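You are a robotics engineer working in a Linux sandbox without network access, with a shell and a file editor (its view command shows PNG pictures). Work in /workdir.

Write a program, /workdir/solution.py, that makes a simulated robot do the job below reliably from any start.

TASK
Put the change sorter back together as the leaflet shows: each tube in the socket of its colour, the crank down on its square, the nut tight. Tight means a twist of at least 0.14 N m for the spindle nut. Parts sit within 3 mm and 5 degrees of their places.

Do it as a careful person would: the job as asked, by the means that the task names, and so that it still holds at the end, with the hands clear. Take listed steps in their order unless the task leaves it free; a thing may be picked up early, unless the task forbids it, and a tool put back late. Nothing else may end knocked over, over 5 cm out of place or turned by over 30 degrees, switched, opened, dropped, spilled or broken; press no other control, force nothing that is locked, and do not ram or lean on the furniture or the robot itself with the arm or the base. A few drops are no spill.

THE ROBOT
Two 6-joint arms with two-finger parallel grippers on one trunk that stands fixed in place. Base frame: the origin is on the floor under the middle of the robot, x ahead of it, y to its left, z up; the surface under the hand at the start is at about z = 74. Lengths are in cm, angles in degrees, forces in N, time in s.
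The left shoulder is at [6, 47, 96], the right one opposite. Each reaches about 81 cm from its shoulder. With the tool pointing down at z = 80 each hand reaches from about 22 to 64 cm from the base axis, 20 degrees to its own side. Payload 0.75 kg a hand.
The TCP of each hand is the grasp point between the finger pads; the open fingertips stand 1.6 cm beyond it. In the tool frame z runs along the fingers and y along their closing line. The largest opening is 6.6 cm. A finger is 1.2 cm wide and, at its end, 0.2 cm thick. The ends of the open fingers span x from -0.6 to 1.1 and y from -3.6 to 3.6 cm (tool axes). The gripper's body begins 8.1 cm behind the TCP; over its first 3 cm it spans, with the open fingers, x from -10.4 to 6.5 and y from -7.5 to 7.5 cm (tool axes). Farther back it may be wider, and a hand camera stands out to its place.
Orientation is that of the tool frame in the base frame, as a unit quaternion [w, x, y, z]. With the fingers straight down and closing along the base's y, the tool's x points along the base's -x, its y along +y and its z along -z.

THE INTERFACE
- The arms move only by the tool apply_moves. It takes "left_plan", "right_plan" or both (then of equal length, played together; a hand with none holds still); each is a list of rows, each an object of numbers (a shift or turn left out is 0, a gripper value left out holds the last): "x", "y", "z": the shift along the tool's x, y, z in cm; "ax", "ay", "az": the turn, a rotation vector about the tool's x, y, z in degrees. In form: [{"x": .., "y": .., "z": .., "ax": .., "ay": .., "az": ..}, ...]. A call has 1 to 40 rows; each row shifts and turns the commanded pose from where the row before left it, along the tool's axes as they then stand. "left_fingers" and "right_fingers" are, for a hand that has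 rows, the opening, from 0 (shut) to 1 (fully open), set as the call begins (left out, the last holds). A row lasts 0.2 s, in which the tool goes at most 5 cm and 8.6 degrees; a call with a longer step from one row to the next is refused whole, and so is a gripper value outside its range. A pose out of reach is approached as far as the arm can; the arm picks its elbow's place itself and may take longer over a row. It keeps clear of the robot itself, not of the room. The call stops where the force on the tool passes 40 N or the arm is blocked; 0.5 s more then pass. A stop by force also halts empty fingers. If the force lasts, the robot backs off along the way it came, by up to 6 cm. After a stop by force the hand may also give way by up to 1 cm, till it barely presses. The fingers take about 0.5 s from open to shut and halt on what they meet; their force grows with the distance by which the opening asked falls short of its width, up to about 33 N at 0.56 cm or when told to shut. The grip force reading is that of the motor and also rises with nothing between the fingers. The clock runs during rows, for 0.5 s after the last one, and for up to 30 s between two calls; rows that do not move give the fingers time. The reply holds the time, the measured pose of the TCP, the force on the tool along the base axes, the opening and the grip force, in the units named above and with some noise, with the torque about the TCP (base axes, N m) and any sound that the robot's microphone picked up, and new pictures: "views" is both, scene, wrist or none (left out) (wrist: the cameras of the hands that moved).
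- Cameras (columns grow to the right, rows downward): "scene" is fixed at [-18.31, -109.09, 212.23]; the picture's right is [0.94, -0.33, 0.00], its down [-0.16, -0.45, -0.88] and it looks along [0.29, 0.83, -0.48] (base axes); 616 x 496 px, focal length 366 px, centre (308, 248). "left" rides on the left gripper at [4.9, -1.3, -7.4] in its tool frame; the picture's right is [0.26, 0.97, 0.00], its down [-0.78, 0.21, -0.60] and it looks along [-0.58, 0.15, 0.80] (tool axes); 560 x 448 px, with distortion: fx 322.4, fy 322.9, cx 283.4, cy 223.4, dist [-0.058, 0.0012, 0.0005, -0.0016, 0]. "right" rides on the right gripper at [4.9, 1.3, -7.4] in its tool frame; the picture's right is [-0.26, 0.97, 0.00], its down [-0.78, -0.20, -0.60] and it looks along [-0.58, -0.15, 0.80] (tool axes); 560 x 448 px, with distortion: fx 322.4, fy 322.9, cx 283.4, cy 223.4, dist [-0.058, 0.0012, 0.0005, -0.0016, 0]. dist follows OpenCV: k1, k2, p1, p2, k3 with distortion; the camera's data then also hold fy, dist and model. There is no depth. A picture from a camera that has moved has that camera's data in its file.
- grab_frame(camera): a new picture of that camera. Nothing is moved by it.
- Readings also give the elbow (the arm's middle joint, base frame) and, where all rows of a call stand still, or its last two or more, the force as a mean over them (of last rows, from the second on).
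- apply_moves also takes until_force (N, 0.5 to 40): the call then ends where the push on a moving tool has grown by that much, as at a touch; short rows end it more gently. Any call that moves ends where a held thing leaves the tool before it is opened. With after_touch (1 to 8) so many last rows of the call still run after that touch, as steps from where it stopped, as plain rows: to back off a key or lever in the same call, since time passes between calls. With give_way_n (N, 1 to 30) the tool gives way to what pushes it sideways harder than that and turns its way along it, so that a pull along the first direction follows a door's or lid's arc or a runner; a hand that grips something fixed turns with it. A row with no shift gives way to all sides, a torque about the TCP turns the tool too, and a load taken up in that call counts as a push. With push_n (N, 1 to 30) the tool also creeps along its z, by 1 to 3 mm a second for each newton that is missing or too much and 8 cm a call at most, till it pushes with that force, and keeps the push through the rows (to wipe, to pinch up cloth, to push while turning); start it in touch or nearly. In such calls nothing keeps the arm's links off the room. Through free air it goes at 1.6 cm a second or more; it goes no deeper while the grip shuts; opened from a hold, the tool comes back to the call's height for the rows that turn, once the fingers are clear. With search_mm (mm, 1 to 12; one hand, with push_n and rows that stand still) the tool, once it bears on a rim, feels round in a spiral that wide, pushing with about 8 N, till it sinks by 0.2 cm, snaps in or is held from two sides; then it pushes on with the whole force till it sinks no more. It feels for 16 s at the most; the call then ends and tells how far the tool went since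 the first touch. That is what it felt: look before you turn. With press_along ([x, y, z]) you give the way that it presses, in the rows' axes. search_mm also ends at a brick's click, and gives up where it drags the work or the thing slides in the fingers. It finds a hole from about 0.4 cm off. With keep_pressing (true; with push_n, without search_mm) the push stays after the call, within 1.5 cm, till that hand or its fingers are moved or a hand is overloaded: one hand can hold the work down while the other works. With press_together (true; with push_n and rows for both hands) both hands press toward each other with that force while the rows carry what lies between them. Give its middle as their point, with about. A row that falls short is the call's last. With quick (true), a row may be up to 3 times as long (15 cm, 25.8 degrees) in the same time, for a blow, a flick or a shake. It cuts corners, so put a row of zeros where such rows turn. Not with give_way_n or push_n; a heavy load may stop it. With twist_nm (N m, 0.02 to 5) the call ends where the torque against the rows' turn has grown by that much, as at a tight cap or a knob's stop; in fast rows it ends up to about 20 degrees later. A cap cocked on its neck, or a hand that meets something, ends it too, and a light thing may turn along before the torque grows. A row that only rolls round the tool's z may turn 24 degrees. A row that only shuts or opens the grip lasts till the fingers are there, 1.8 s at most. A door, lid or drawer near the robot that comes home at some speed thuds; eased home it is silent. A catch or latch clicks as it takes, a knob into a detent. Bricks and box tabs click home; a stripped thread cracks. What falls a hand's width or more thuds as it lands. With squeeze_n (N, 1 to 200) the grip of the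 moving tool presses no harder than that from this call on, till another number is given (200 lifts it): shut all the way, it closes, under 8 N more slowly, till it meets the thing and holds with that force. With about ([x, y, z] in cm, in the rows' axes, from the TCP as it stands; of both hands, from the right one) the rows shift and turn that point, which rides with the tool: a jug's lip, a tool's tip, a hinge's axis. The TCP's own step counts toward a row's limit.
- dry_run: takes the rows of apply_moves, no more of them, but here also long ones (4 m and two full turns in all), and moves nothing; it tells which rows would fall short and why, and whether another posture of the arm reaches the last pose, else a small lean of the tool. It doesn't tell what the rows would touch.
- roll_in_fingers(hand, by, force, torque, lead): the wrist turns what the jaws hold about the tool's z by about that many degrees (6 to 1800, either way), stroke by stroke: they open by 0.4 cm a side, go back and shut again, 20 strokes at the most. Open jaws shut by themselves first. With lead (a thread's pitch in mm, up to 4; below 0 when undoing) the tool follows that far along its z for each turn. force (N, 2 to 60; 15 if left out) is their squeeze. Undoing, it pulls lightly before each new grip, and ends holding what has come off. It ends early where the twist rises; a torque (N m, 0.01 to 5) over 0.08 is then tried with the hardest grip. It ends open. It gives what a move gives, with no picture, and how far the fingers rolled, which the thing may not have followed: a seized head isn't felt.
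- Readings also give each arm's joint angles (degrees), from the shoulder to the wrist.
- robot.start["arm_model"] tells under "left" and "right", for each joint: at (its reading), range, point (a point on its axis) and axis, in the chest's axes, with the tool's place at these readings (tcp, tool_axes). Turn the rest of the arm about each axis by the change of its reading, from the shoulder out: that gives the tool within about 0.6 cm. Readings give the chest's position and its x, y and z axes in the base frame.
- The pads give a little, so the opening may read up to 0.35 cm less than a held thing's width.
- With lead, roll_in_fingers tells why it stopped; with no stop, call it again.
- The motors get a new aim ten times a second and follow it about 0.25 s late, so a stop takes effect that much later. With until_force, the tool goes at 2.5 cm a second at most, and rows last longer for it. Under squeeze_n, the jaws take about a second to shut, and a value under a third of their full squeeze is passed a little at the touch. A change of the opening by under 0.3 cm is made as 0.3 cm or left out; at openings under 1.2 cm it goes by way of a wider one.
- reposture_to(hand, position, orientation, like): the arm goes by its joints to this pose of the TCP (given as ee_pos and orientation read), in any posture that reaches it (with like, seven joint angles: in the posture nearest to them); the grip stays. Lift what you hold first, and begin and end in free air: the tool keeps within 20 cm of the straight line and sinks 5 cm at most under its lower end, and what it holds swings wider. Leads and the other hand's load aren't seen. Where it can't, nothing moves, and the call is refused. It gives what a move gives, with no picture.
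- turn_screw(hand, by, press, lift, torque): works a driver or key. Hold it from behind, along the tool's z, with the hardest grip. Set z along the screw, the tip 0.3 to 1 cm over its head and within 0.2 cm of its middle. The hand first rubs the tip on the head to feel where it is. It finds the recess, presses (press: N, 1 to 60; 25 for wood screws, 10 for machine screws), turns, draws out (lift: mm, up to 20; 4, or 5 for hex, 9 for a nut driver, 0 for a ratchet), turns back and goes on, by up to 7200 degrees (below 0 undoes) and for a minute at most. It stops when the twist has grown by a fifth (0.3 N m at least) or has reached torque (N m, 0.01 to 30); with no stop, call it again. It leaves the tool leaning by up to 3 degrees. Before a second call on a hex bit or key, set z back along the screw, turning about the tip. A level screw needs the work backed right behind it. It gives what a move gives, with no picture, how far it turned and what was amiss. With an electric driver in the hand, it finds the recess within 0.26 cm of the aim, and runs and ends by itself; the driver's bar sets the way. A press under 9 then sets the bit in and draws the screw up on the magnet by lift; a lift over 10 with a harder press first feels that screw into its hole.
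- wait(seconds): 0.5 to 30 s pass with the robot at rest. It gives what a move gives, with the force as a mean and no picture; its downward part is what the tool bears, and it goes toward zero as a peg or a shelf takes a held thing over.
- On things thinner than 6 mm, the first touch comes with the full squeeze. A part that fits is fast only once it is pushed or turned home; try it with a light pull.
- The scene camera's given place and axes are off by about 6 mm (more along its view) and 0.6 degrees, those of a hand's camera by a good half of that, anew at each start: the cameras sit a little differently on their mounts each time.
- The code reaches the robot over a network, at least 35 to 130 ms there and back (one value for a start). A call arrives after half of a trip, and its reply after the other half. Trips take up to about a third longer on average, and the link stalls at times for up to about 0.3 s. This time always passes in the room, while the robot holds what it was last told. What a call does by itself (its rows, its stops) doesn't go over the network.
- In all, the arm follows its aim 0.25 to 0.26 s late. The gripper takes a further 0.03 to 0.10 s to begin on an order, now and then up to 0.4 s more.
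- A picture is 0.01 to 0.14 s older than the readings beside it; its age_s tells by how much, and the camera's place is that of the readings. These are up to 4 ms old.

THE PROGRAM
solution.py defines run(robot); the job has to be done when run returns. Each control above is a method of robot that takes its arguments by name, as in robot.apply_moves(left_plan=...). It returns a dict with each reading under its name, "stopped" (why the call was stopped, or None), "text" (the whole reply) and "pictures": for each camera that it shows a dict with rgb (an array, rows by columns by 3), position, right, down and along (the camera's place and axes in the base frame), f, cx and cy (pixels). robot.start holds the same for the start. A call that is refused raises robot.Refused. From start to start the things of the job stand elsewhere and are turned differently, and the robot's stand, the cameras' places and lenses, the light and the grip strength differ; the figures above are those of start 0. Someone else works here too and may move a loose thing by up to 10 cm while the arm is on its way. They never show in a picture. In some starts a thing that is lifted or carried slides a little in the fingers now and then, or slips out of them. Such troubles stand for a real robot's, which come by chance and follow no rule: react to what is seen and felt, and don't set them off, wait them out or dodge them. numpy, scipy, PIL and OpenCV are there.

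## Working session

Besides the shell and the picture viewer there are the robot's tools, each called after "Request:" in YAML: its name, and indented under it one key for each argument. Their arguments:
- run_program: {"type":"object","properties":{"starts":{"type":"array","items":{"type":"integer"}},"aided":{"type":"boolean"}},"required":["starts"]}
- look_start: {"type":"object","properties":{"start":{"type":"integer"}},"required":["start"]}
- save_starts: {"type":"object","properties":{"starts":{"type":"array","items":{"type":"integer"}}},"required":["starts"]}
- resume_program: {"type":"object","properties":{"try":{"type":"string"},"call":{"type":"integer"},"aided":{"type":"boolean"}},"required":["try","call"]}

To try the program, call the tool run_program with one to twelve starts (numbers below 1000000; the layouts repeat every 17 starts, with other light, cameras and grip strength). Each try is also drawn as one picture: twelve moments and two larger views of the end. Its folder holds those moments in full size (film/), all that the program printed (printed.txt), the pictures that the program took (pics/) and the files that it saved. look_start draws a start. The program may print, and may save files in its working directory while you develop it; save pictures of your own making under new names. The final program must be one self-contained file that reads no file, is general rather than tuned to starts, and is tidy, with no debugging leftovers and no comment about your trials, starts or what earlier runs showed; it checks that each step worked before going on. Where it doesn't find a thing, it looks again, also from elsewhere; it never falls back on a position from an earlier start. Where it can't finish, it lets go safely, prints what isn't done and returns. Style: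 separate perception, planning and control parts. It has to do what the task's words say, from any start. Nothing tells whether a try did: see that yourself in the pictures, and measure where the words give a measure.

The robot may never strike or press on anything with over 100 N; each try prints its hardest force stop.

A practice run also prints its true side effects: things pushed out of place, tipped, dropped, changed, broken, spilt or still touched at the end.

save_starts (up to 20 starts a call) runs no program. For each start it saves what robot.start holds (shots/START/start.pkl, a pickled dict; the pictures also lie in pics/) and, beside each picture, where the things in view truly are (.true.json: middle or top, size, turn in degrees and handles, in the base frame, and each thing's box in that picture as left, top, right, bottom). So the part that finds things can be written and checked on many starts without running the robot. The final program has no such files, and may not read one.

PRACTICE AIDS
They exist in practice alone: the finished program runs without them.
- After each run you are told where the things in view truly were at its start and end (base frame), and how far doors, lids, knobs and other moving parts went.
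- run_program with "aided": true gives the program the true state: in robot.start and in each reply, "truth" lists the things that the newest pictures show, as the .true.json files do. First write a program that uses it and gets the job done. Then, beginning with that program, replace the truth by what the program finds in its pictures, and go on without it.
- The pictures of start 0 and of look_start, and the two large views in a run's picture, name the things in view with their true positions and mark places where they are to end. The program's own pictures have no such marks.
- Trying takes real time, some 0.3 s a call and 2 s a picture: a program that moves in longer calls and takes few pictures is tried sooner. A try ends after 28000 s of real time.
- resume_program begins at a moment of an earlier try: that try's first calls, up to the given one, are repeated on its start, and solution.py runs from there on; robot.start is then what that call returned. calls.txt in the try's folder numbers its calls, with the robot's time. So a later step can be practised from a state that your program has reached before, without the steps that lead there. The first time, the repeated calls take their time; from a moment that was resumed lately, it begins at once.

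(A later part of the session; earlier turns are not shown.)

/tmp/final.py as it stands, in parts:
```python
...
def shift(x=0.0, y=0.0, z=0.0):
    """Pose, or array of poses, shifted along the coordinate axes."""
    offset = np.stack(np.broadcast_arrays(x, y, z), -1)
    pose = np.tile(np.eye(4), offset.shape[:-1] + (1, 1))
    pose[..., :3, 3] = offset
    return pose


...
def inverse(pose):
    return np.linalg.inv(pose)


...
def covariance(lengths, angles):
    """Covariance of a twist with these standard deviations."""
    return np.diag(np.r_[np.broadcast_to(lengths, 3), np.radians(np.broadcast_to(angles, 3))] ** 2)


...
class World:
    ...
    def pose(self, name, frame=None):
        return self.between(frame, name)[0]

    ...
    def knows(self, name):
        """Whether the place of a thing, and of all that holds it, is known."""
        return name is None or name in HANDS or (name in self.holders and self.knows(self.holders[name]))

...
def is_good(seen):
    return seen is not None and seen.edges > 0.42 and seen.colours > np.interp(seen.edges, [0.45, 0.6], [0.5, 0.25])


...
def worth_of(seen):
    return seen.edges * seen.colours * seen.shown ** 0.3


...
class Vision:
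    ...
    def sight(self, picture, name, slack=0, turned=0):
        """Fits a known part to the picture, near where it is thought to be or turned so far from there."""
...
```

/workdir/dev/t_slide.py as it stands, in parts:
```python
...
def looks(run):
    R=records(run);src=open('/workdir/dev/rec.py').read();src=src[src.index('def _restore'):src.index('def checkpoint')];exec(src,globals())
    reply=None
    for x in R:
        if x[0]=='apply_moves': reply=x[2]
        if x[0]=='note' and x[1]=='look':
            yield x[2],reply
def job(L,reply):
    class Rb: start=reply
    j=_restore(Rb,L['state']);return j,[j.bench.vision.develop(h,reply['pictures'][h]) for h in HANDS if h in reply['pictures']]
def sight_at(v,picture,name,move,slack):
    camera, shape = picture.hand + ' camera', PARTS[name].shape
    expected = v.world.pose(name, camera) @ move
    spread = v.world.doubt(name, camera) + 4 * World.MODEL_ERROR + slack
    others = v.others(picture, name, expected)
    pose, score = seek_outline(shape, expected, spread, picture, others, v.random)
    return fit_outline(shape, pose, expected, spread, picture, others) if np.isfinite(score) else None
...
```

View /workdir/v/a.png

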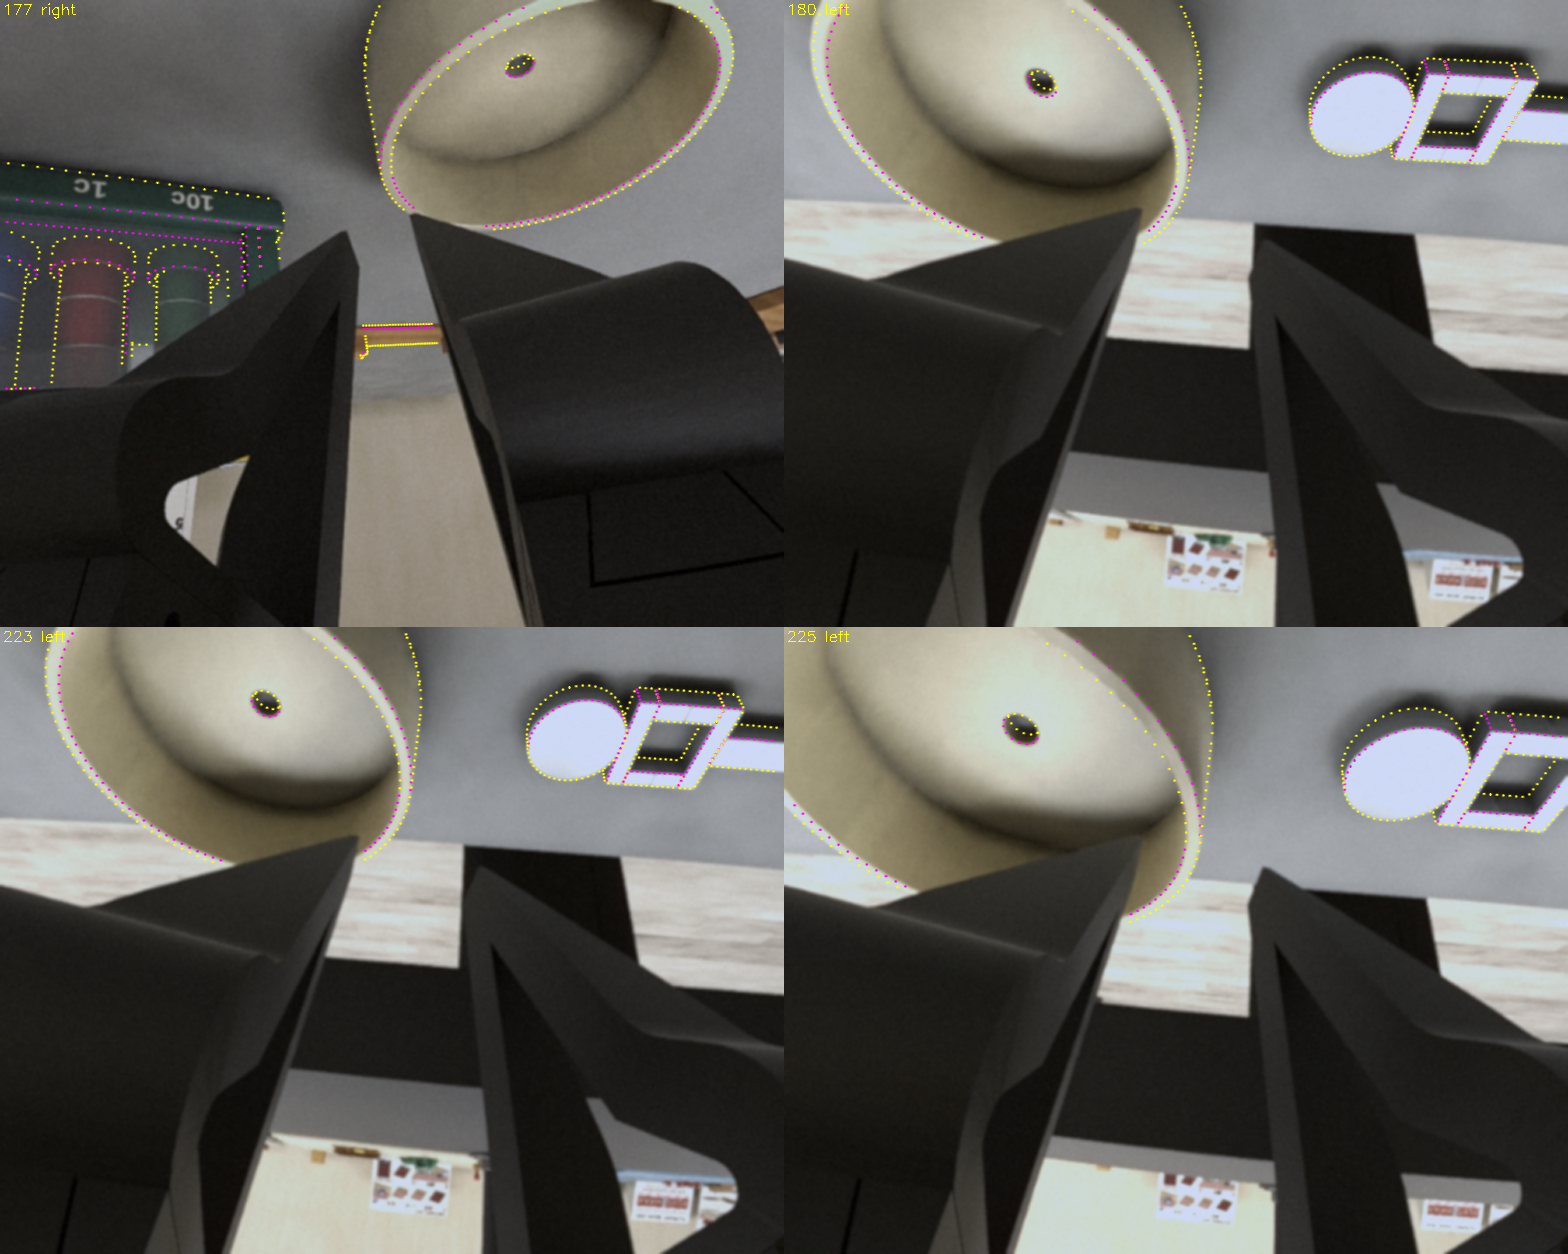

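```bash
cd /workdir; cat src/e_planning.py
```

```text
# =============================================================================
# Planning
# =============================================================================

APPROACH = 7.0      # how far behind a grasp the hand stops to look
LIFT = 4.0          # how far a part is lifted from where it stood
HOVER = 1.2         # how far above its first touch a part is held to be looked at
OPEN_ROOM = 2.2     # how far from everything a hand stays while it travels
STROKE_WORTH = 800  # the cost of a stroke, times its span

# The spans of distance, and of angle from the vertical, from which to look.
ViewStyle = namedtuple('ViewStyle', 'distances slants may_stay')
SURVEY_VIEW = ViewStyle((38, 46), (0, 30), False)
CLOSE_VIEW = ViewStyle((22, 36), (5, 35), False)
SEARCH_VIEW = ViewStyle((28, 40), (20, 45), False)
SIDE_VIEW = ViewStyle((20, 42), (35, 75), True)
NEAR_VIEW = ViewStyle((15, 21), (25, 50), True)

# offset: how the part's frame is turned, by its symmetry, for the grasp; tip: how far the part is tipped into it;
# passing: a pose in the air, and the transfer by which the other hand takes the part on from there.
Transfer = namedtuple('Transfer', 'cost hand grasp offset tip seat passing',
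                      defaults=[None, None, np.eye(4), 0, None, None])
NO_TRANSFER = Transfer(np.inf)
# transfer: the hand and its grasp on a post; places: the poses that the base takes; blockers: the parts in its way.
Drag = namedtuple('Drag', 'transfer places blockers')


class Obstacles:
    """The table, and the bodies and balls that a hand has to keep clear of.

    table is the level of its top, and front the least x to which it is known to reach.
    """

    def __init__(self, table, bodies, balls=None, front=-np.inf):
        self.table, self.bodies, self.balls, self.front = table, bodies, balls, front

    def clearance(self, centres, radii):
        """Least gap, up to 3 cm, that each set of balls leaves to the obstacles."""
        def gaps_to(centre, radius):
            return np.sqrt(np.abs(squares - points @ (2 * centre) + centre @ centre)) - radii - radius

        points = centres.reshape(-1, 3)
        radii, squares = np.broadcast_to(radii, centres.shape[:-1]).ravel(), np.einsum('ni,ni->n', points, points)
        gaps = np.minimum(points[:, 2] - self.table + 0.4 - radii, 3.0)
        for shape, pose in self.bodies:
            near = np.flatnonzero(gaps_to(transform(pose, shape.centre[None])[0], shape.radius) < 3)
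            local = transform(inverse(pose), points[near])
            inside = (np.maximum(shape.low - local, local - shape.high) < 3 + radii[near, None]).all(1)
            near, local = near[inside], local[inside]
            if len(near):
                gaps[near] = np.minimum(gaps[near], shape.distance(local) - radii[near])
        if self.balls is not None:
            for centre, radius in zip(*self.balls):
                gaps = np.minimum(gaps, gaps_to(centre, radius) - 3.0)
        return gaps.reshape(centres.shape[:-1]).min(-1)

    def hides(self, points, eye):
        """Which of the points something hides from the eye."""
        rays = unit(eye - points)
        hidden = np.zeros(len(points), bool)
        for shape, pose in self.bodies:
            local = transform(inverse(pose), np.vstack([points + 0.5 * rays, eye]))
            hidden |= shape.hides(local[:-1], local[-1])
        if self.balls is not None:
            offsets = self.balls[0][:, None] - points
            along = np.clip((offsets * rays).sum(2), 0, np.linalg.norm(eye - points, axis=1))
            misses = np.linalg.norm(offsets - along[..., None] * rays, axis=2)
            hidden |= (misses < self.balls[1][:, None] + 0.4).any(0)
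        return hidden

    def arm_clearance(self, linkage, joints, carried):
        """Least gap that an arm leaves in each of the postures, with the balls that its tool carries."""
        postures = joints.reshape(-1, 6)
        batches = np.array_split(postures, len(postures) * len(carried) // 40000 + 1)
        gaps = [self.clearance(*linkage.balls(batch, carried)) for batch in batches]
        return np.concatenate(gaps).reshape(joints.shape[:-1])


def equivalents(pose, period):
    """The pose turned about its z by each multiple of the period."""
    return pose @ turn('z', np.arange(0, 360, period))


def station_costs(linkage, grasps, poses, rise, obstacles=None, letting_go=False, leeway=0.0):
    """Cost of each grasp (rows) on a part at each pose (columns), with the way to and from it.

    It is high near the ends of the arm's reach and near obstacles, and infinite beyond the leeway.
    """
    if len(grasps) > 1 and len(grasps) * len(poses) > 3000:
        halves = grasps[:len(grasps) // 2], grasps[len(grasps) // 2:]
        return np.vstack([station_costs(linkage, half, poses, rise, obstacles, letting_go, leeway) for half in halves])
    tools = poses[None] @ np.array([grasp.pose for grasp in grasps])[:, None]
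    joints = linkage.solve(np.array([tools, tools @ shift(z=-2.5), tools @ shift(z=-APPROACH), shift(z=rise) @ tools]))
    margin = np.minimum(joint_margin(joints) + 10 * leeway, 2 * (spare_reach(joints) + leeway))
    costs = np.where(margin > 0.3, 12 / (np.maximum(margin, 0) + 1) + (joints[..., 3] / 90) ** 2, np.inf).max(0)
    if obstacles is not None:
        openings = np.array([release_opening(grasp.width) if letting_go else grasp.opening for grasp in grasps])
        for opening in np.unique(openings):
            chosen = np.isfinite(costs) & (openings == opening)[:, None]
            room = obstacles.arm_clearance(linkage, joints[:, chosen], hand_balls(opening)).min(0)
            costs[chosen] += np.where(room + leeway > 0.02, 4 * np.maximum(1 - room / 0.8, 0) ** 2, np.inf)
    return costs


def release_opening(width):
    return max(width + 0.6, 1.3)


def rise_over(seat):
    """How far above its place a part is held to be looked at."""
    return max([ledge.height for ledge in seat.ledges], default=0) + HOVER


def seat_costs(linkage, grasps, host, seat, obstacles=None, leeway=0.0):
    """Cost of each grasp (rows) at each of a seat's equal places (columns).

    Also the span of the clockwise stroke that is best made from there, which is none without a thread.
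    """
    lowest = seat.slide - seat.thread
    targets = equivalents(host @ seat.pose @ shift(z=lowest), seat.turns) @ seat.stance
    costs = station_costs(linkage, grasps, targets, rise_over(seat) - lowest, obstacles, True, leeway)
    if not seat.thread:
        return costs + seat.awkwardness, np.zeros_like(costs)
    spans = np.arange(0, 181, seat.turns)
    worst = np.maximum.accumulate([np.roll(costs, span // seat.turns, 1) for span in spans])[spans >= 40]
    totals = STROKE_WORTH / spans[spans >= 40, None, None] + 2 * worst
    return totals.min(0), spans[spans >= 40][totals.argmin(0)]


def looking_ahead(linkages, host, seat, next_part, next_seat):
    """The seat, with the cost of each of its equal places for the part that goes onto this one."""
    costs = np.array([min(seat_costs(linkage, next_part.grasps, place, next_seat)[0].min() for linkage in linkages)
                      for place in equivalents(host @ seat.pose, seat.turns)]).clip(0, 20)
    return seat._replace(awkwardness=costs - costs.min())


def cheapest(transfers):
    return min([NO_TRANSFER, *transfers], key=lambda transfer: transfer.cost)


def tipping(grasp, tips):
    """How a part turns between the pads of a grasp as it is tipped by this angle, or by each of these."""
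    level = (inverse(grasp.hinge) @ grasp.pose @ shift(z=0.6))[2, 3]
    return grasp.hinge @ about((0, 0, level), turn('x', tips)) @ inverse(grasp.hinge)


def plan_picks(linkage, part, pose, obstacles, tips=(0,)):
    """The ways, best first, in which a hand can pick a part up, tipping it by one of the tips."""
    offsets, picks = equivalents(np.eye(4), part.symmetry), []
    tipped = [grasp._replace(pose=turned @ grasp.pose) for grasp in part.grasps for turned in tipping(grasp, tips)]
    costs = station_costs(linkage, tipped, pose @ offsets, LIFT, obstacles).reshape(-1, len(tips), len(offsets))
    for grasp, table in zip(part.grasps, costs + np.abs(tips)[:, None] / 2):
        i, j = np.unravel_index(table.argmin(), table.shape)
        if np.isfinite(table[i, j]):
            picks.append(Transfer(table[i, j] / 2 + grasp.cost, linkage.hand, grasp, offsets[j], tips[i]))
    return sorted(picks, key=lambda pick: pick.cost)


def plan_transfer(linkages, part, pose, host, seat, obstacles, tips=(0,)):
    """The best hand and grasp to take a part from its pose to a seat."""
    transfers = []
    for linkage in linkages:
        picks = plan_picks(linkage, part, pose, obstacles, tips)
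        if picks:
            costs = seat_costs(linkage, [pick.grasp for pick in picks], host, seat, obstacles)[0].min(1)
            transfers += [pick._replace(cost=pick.cost + cost, seat=seat) for pick, cost in zip(picks, costs)]
    return cheapest(transfers)


def hand_gaps(first, second):
    """The gap that two hands leave between them, for each first (rows) and each second grasp (columns)."""
    balls = hand_balls(3.0, coarse=True)
    these, those = (transform(np.array([grasp.pose for grasp in grasps]), balls[:, :3]) for grasps in (first, second))
    return np.array([(np.linalg.norm(those[:, :, None] - centres, axis=3) - balls[:, 3:] - balls[:, 3]).min((1, 2))
                     for centres in these])


def plan_passing(linkages, part, pose, host, seat, obstacles, tips=(0,)):
    """A transfer in which one hand picks a part up and passes it to the other."""
    meetings = np.concatenate([equivalents(shift(x, y, obstacles.table + 17 + abs(tilt) / 18), ROUND) @ turn('y', tilt)
                               for x, y, tilt in product((24, 30), (-8, 0, 8), (0, 90, -90))])
    transfers = []
    for giver, taker in permutations(linkages):
        picks = plan_picks(giver, part, pose, obstacles, tips)
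        ends = seat_costs(taker, part.grasps, host, seat, obstacles)[0].min(1) + [grasp.cost for grasp in part.grasps]
        gives, takes = [pick.grasp for pick in picks], [grasp for grasp, end in zip(part.grasps, ends) if end < np.inf]
        if not (gives and takes):
            continue
        giving = station_costs(giver, gives, meetings, 0) + [[pick.cost] for pick in picks] + lean_of(meetings) / 15
        taking = station_costs(taker, takes, meetings, LIFT) + ends[ends < np.inf, None]
        pairs, choices = np.argwhere(hand_gaps(gives, takes) > 3.0), []
        for k in range(len(meetings)):
            totals = giving[pairs[:, 0], k] + taking[pairs[:, 1], k]
            usable = np.flatnonzero(totals < np.inf)
            choices += [(totals[pair], *pairs[pair], k) for pair in usable[np.argsort(totals[usable])[:60]]]
        for cost, i, j, k in sorted(choices)[:600]:
            held = giver.solve(meetings[k] @ gives[i].pose)
            beside = Obstacles(obstacles.table, obstacles.bodies, giver.balls(held, hand_balls(0, coarse=True)))
            coming = taker.solve(meetings[k] @ takes[j].pose @ shift(z=-APPROACH))
            if (beside.arm_clearance(taker, coming, hand_balls(takes[j].opening)) > OPEN_ROOM + 0.4
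                    and obstacles.clearance(transform(meetings[k], part.shape.samples), 0) > OPEN_ROOM + 0.6):
                second = Transfer(0, taker.hand, takes[j], seat=seat)
                transfers.append(picks[i]._replace(cost=cost, seat=seat, passing=(meetings[k], second)))
                break
    return cheapest(transfers)


def free_spots(part, obstacles, random):
    """Poses on the table, in its frame and in no order, where a part can stand with room all round."""
    spots = np.array([(x, y, 0) for x in np.arange(max(obstacles.front + 3, 27), 58, 2) for y in range(-42, 43, 2)])
    extent = np.linalg.norm(part.shape.samples[:, :2], axis=1).max()
    room = Obstacles(0, obstacles.bodies).clearance((spots + [0, 0, obstacles.table + 1])[:, None], extent)
    return shift(*random.permutation(spots[room > np.interp(extent, [3, 7], [2.9, 1.2])]).T)


def plan_relay(linkages, part, pose, host, seat, obstacles, random):
    """A transfer to a spot on the table from which a second one reaches the seat."""
    table, spots = shift(z=obstacles.table), free_spots(part, obstacles, random)
    between_arms = sorted(spots[35:], key=lambda spot: spot[0, 3] + 1.2 * abs(spot[1, 3]))[:70:2]
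    spots = equivalents(np.reshape([*spots[:35], *between_arms], (-1, 1, 4, 4)), ROUND)
    legs = np.full((2, spots.shape[0] * spots.shape[1]), np.inf)
    for linkage in linkages:
        ends = (station_costs(linkage, part.grasps, equivalents(pose, part.symmetry), LIFT, obstacles),
                seat_costs(linkage, part.grasps, host, seat, obstacles)[0])
        for leg, end in zip(legs, ends):
            costs = end.min(1) + [grasp.cost for grasp in part.grasps]
            chosen = [i for i in np.argsort(costs)[:40] if np.isfinite(costs[i])]
            if chosen:
                middle = station_costs(linkage, [part.grasps[i] for i in chosen], table @ np.concatenate(spots), LIFT)
                np.minimum(leg, (middle + costs[chosen, None]).min(0), out=leg)
    totals = legs.reshape(2, len(spots), -1, part.symmetry // ROUND).min(2).sum(0)
    best = NO_TRANSFER
    for i in np.argsort(totals.min(1))[:12]:
        spot = spots[i, totals[i].argmin()]
        first = plan_transfer(linkages, part, pose, table, Seat('table', spot, part.symmetry), obstacles)
        cost = max(first.cost, plan_transfer(linkages, part, table @ spot, host, seat, obstacles).cost)
        if cost < best.cost:
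            best = first._replace(cost=cost)
    return best


def table_seats(part, tilts, obstacles, random, count):
    """Seats at so many free spots of the table, turned every way, for a part at each of the tilts."""
    spots = equivalents(free_spots(part, obstacles, random)[:count, None], 30).reshape(-1, 4, 4)
    return [Seat('table', spot, 360, stance=stance) for stance, spot in product(part.shape.resting(tilts), spots)]


def plan_set_down(linkage, grasp, seats, obstacles):
    """The best of these seats on the table for a part that is held by this grasp."""
    if not seats:
        return NO_TRANSFER
    places = shift(z=obstacles.table) @ np.array([seat.pose @ seat.stance for seat in seats])
    costs = station_costs(linkage, [grasp], places, LIFT, obstacles, True)[0] + lean_of(places) / 15
    return Transfer(costs.min(), linkage.hand, grasp, seat=seats[costs.argmin()])


def plan_righting(linkages, part, pose, obstacles, random):
    """A transfer that sets a fallen part on its foot or, failing that, lays it so that the next one can."""
    def laying(pose, seats):
        transfers = []
        for linkage in linkages:
            for pick in plan_picks(linkage, part, pose, obstacles)[:24]:
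                end = plan_set_down(linkage, pick.grasp, seats, obstacles)
                transfers.append(pick._replace(cost=pick.cost + end.cost, seat=end.seat))
        return cheapest(transfers)

    footings = table_seats(part, part.righting.tilts, obstacles, random, 8)
    best = laying(pose, footings)
    sides = table_seats(part, part.righting.sides, obstacles, random, 20) if best.cost > 15 else []
    for _ in range(8 if sides else 0):
        turning = laying(pose, [sides[i] for i in random.permutation(len(sides))[:12]])
        if turning.hand:
            then = laying(shift(z=obstacles.table) @ turning.seat.pose @ turning.seat.stance, footings)
            best = cheapest([best, turning._replace(cost=turning.cost + then.cost)])
    return best


def plan_order(linkages, pose):
    """The tubes in the order in which they are best set into a base at this pose: the most hemmed in first."""
    def strain(name):
        bodies = [(PARTS[other].shape, pose @ SEATS[other].pose) for other in waiting if other != name]
        grasps, obstacles = PARTS[name].grasps, Obstacles(pose[2, 3], [*bodies, (PARTS['base'].shape, pose)])
        costs = [seat_costs(linkage, grasps, pose, SEATS[name], obstacles)[0].min(1) for linkage in linkages]
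        return max(np.add(costs, [grasp.cost for grasp in grasps]).min(), 6)

    waiting, order = list(TUBES), []
    while waiting:
        order.insert(0, min(reversed(waiting), key=strain))
        waiting.remove(order[0])
    return order


def ease_of_seats(pose):
    """How easily the arms reach the seats of a base at this pose: below 0 if it is too far off or faces away."""
    facing = abs(wrap(yaw_of(pose) - 90)) - np.interp(pose[0, 3], [30, 42, 50, 58], [-60, 0, 48, 72])
    return min(facing / 15, (58.5 - pose[0, 3]) / 4)


def ease_of_rider(linkages, part, pose, obstacles):
    """The same measure for a part that lies on the base, with its pose and the obstacles in the base's frame."""
    grasps = []
    for grasp in (*part.grasps, *part.righting.grasps):
        tools, balls = equivalents(pose, part.symmetry) @ grasp.pose, hand_balls(grasp.opening)
        room = obstacles.clearance(transform(tools, balls[:, :3]), balls[:, 3])
        grasps += [grasp._replace(pose=tool) for tool in tools[room > 0.12]]

    def ease(base):
        costs = [station_costs(linkage, grasps, base[None], LIFT).min() for linkage in linkages if grasps]
        return min(ease_of_seats(base) + 0.5, 2 - min(costs, default=np.inf) / 4)

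    return ease


def dragged(pose, post, step, ease):
    """The poses of the base as a post is drawn along by such steps, until the ease reaches 1; or None."""
    places = [pose]
    while ease(places[-1]) < 1:
        if len(places) > 24:
            return None
        lever = places[-1][:3, :3] @ post
        angle = np.degrees(np.cross(lever, step)[2] / (FOOT_CIRCLE ** 2 + lever @ lever))
        places.append(shift(*step) @ about(places[-1][:3, 3] + lever, turn('z', angle)) @ places[-1])
    return np.array(places)


def plan_drag(linkages, pose, ease, load, loose, obstacles):
    """The best way to draw the base within reach by a post.

    load holds the bodies that go along, in the base's frame, and loose, by name, those that could make way.
    """
    def is_in_way(body):
        gaps = Obstacles(0, [body]).clearance(transform(places, rim), 0)
        return gaps.min() < min(gaps[0], 1.5) - 0.3

    rim = PARTS['base'].shape.samples[PARTS['base'].shape.samples[:, 2] < POST_TOP]
    drags = [Drag(NO_TRANSFER, None, [])]
    for (post, grasps), heading in product(POST_GRASPS.items(), range(90, 271, 15)):
        places = dragged(pose, post, turn('z', heading)[:3, 0], ease)
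        if places is None or any(map(is_in_way, obstacles.bodies)):
            continue
        blockers = [name for name, body in loose.items() if is_in_way(body)]
        staying = [*obstacles.bodies, *(body for name, body in loose.items() if name not in blockers)]
        for linkage in linkages:
            costs = np.array([grasp.cost + len(places) / 2 + 12 * len(blockers) for grasp in grasps])
            for place in places[[0, len(places) // 2, -1]]:
                around = Obstacles(obstacles.table, [*staying, *((shape, place @ local) for shape, local in load)])
                costs += station_costs(linkage, grasps, place[None], 0, around)[:, 0] / 3
            drags.append(Drag(Transfer(costs.min(), linkage.hand, grasps[costs.argmin()]), places, blockers))
    return min(drags, key=lambda drag: drag.transfer.cost)


def plan_route(linkage, start, goal, carried, obstacles):
    """Way points in joint angles that lead clear of the obstacles to the goal, or None."""
    def room(first, second):
        return obstacles.arm_clearance(linkage, linkage.line(first, second, 1.5, 5.0), carried).min()

    def exits(joints, *steps):
        """Postures in the open that are reached from this one by such steps up, inward and back along the tool."""
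        tool, here = linkage.tool(joints), obstacles.arm_clearance(linkage, joints, carried)
        inward = unit(SHOULDER[linkage.hand][:2] - tool[:2, 3])
        options = linkage.solve(np.array([shift(*(back * inward), up) @ tool @ shift(z=-draw)
                                          for up, back, draw in product(*steps)]))
        options[0] = joints
        options = options[joint_margin(options) > min(joint_margin(joints) - 0.1, 1)]
        options = options[obstacles.arm_clearance(linkage, options, carried) > OPEN_ROOM + 0.2]
        return [option for option in options if room(joints, option) > min(here - 0.35, 1.5)]

    def gateways(joints):
        return (exits(joints, (0, 3, 7, 12, 18, 26), (0, 7, 16), (0, 6))
                or exits(joints, range(0, 13, 2), np.arange(0, 8, 1.5), range(0, 9, 2))[:10])

    def effort(route):
        """How far the joints go, and how far the tool gets above the table and towards its edge."""
        stops = np.array([start, *route, goal])
        x, _, z = linkage.tool(np.linspace(stops[:-1], stops[1:], 4))[..., :3, 3].T
        return (np.linalg.norm(np.diff(stops, axis=0)[:, :5], axis=1).sum()
                + 2 * z.mean() + 15 * np.maximum(obstacles.front + 7 - x, 0).mean())

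    routes = sorted(map(list, product(gateways(start), gateways(goal))), key=effort)
    routes = routes[:20] + routes[20::5] + [[out, resting_joints(linkage), into] for out, into in routes[::11]]
    for route in routes:
        if all(room(first, second) > OPEN_ROOM for first, second in zip(route, route[1:])):
            return route + [goal]
    return None


def resting_joints(linkage):
    return linkage.solve(shift(24, 48 * SIDE[linkage.hand], 108) @ DOWN)


def plan_view(linkage, joints, lens, held, points, weights, style, obstacles, random, across=None):
    """Joint angles, best first, at which the hand's camera sees the most of the points past what is held.

    held has points of that, in the tool's axes. With across, the place of another camera,
    views that cross its line of sight are preferred.
    """
    def worth(cameras):
        """What each point (columns) is worth in the picture of each camera (rows), if nothing hides it."""
        sights = cameras[:, None, :3, 3] - points
        ranges = np.linalg.norm(sights, axis=2)
        slants = np.degrees(np.arccos(sights[..., 2] / ranges))
        return (weights * lens.sees(transform(inverse(cameras), points), cover, 15)
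                * np.minimum(style.distances[0] / ranges, 1) * (slants < style.slants[1] + 18))

    count, middle = 5000, np.average(points, 0, weights)
    aims = points[random.choice(len(points), count, p=weights / weights.sum())]
    aims += random.uniform(0, 1, (count, 1)) * (middle - aims)
    cameras = (shift(*aims.T) @ turn('z', random.uniform(0, 360, count))
               @ turn('y', 180 - random.uniform(*style.slants, count))
               @ turn('z', random.uniform(0, 360, count))
               @ shift(z=-random.uniform(*style.distances, count))
               @ turn('x', random.uniform(-18, 4, count)))
    mount = CAMERA_MOUNT[linkage.hand]
    angles = linkage.solve(cameras @ inverse(mount))
    usable = (joint_margin(angles) > 8) & (cameras[:, 0, 3] > 22) & (np.abs(cameras[:, 1, 3]) < 58)
    usable[usable] = obstacles.arm_clearance(linkage, angles[usable], hand_balls(FULL_OPENING)) > 2.9
    angles = angles[usable]
    if style.may_stay and obstacles.arm_clearance(linkage, joints, hand_balls(FULL_OPENING)) > 2.0:
        angles = np.vstack([angles, joints])
    cameras = linkage.tool(angles) @ mount

    cover = lens.cover([(inverse(mount), FULL_OPENING)], 12, held=transform(inverse(mount), held))
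    totals = np.concatenate([worth(batch).sum(1) for batch in np.array_split(cameras, 10)])
    travel = np.abs(angles - joints).max(1, initial=0)
    ease = np.where(travel > 0, 1 - travel / 500, 1.2)
    if across is not None:
        crossing = np.cross(unit(cameras[:, :3, 3] - middle), unit(across - middle))
        ease *= 0.3 + np.linalg.norm(crossing, axis=1)
    scores = {i: ease[i] * (worth(cameras[i, None]) * ~obstacles.hides(points, cameras[i, :3, 3])).sum()
              for i in np.argsort(-totals * ease)[:60]}
    return [angles[i] for i in sorted(scores, key=scores.get, reverse=True)[:6]]
```

```bash
cd /workdir/dev; cat > t_slide2.py <<'EOF'
from t_slide import *
for run in sys.argv[1:]:
    cnt=0
    for L,reply in looks(run):
        names=[n for h,n,s in L['log'] if n in('rail','shield') and n not in L['state']['vision']['fitted']]
        if not names or L['state']['vision']['rough']: continue
        j,pics=job(L,reply);v=j.bench.vision
        for p in pics:
            for name in set(names):
                if not j.world.knows(name) or np.linalg.norm(j.world.pose(name,p.hand+' camera')[:3,3])>62: continue
                s0=v.sight(p,name)
                if not s0 or s0.shown<0.12: continue
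                cnt+=1;out=[(0.0,s0)]
                for dx in np.arange(-9,9.1,1.5):
                    s=sight_at(v,p,name,shift(dx),covariance((0.6,0.15,0.05),(0.3,1,2)))
                    if s: out.append(((inverse(s0.pose)@s.pose)[0,3],s))
                near=max([o for o in out if abs(o[0])<1],key=lambda o:worth_of(o[1]));far=max([o for o in out if abs(o[0])>=1 and is_good(o[1])],key=lambda o:worth_of(o[1]),default=None)
                if far and worth_of(far[1])>1.06*worth_of(near[1]):
                    print(run[-3:],L['n'],p.hand,name,j.world.holders[name],*['%.1f: %.2f/%.2f/%.2f'%(d,*s[3:]) for d,s in (near,far)],'ratio %.2f de %.2f'%(worth_of(far[1])/max(worth_of(near[1]),1e-3),far[1].edges-near[1].edges),flush=True)
    print(run,cnt,flush=True)
EOF
nproc; (python3 t_slide2.py 059_start400 059_start401 059_start402 > /tmp/s1.txt 2>&1 &  python3 t_slide2.py 059_start403 059_start404 059_start405 > /tmp/s2.txt 2>&1 & python3 t_slide2.py 059_start406 059_start407 059_start410 > /tmp/s3.txt 2>&1 & python3 t_slide2.py 059_start411 059_start398 > /tmp/s4.txt 2>&1; wait); cat /tmp/s[1-4].txt
```

```text
2
400 132 right rail table 0.0: 0.17/0.55/0.00 -2.9: 0.07/0.58/1.00 ratio 264.99 de 0.02
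059_start400 60
401 88 right rail table 0.0: 0.50/0.49/0.60 3.4: 0.40/0.58/0.60 ratio 1.12 de 0.09
059_start401 74
402 143 left shield stand 0.0: 0.75/0.18/0.49 -5.3: 0.82/0.51/0.70 ratio 4.23 de 0.33
402 223 right rail right 0.1: 0.26/0.52/0.94 3.5: 0.26/0.53/0.97 ratio 1.06 de 0.02
059_start402 76
059_start403 80
059_start404 69
405 85 right shield stand 0.0: 0.24/0.87/0.95 3.4: 0.28/0.87/0.98 ratio 1.09 de 0.00
405 98 right shield stand 0.0: 0.24/0.88/0.96 3.4: 0.27/0.88/0.99 ratio 1.07 de 0.00
059_start405 114
059_start406 58
407 52 right shield stand 0.9: 0.62/0.89/0.58 -4.3: 0.44/0.79/0.76 ratio 1.06 de -0.09
407 62 right shield stand 0.9: 0.59/0.89/0.56 -4.5: 0.39/0.85/0.75 ratio 1.12 de -0.05
407 74 right shield stand -0.0: 0.77/0.58/0.72 1.8: 0.78/0.61/0.84 ratio 1.25 de 0.03
407 76 right shield stand -0.0: 0.77/0.59/0.50 1.8: 0.79/0.62/0.79 ratio 1.67 de 0.03
407 79 right shield stand -0.0: 0.77/0.60/0.83 1.9: 0.79/0.63/0.83 ratio 1.07 de 0.03
059_start407 56
410 133 right shield base 0.0: 0.32/0.62/0.94 1.2: 0.49/0.61/0.90 ratio 1.08 de -0.01
059_start410 75
411 133 right shield base 0.3: 0.74/0.66/1.00 1.5: 0.62/0.75/1.00 ratio 1.07 de 0.09
411 145 right rail left 0.4: 0.91/0.84/0.05 6.5: 0.76/0.61/0.60 ratio 8.88 de -0.23
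059_start411 70
059_start398 60
```

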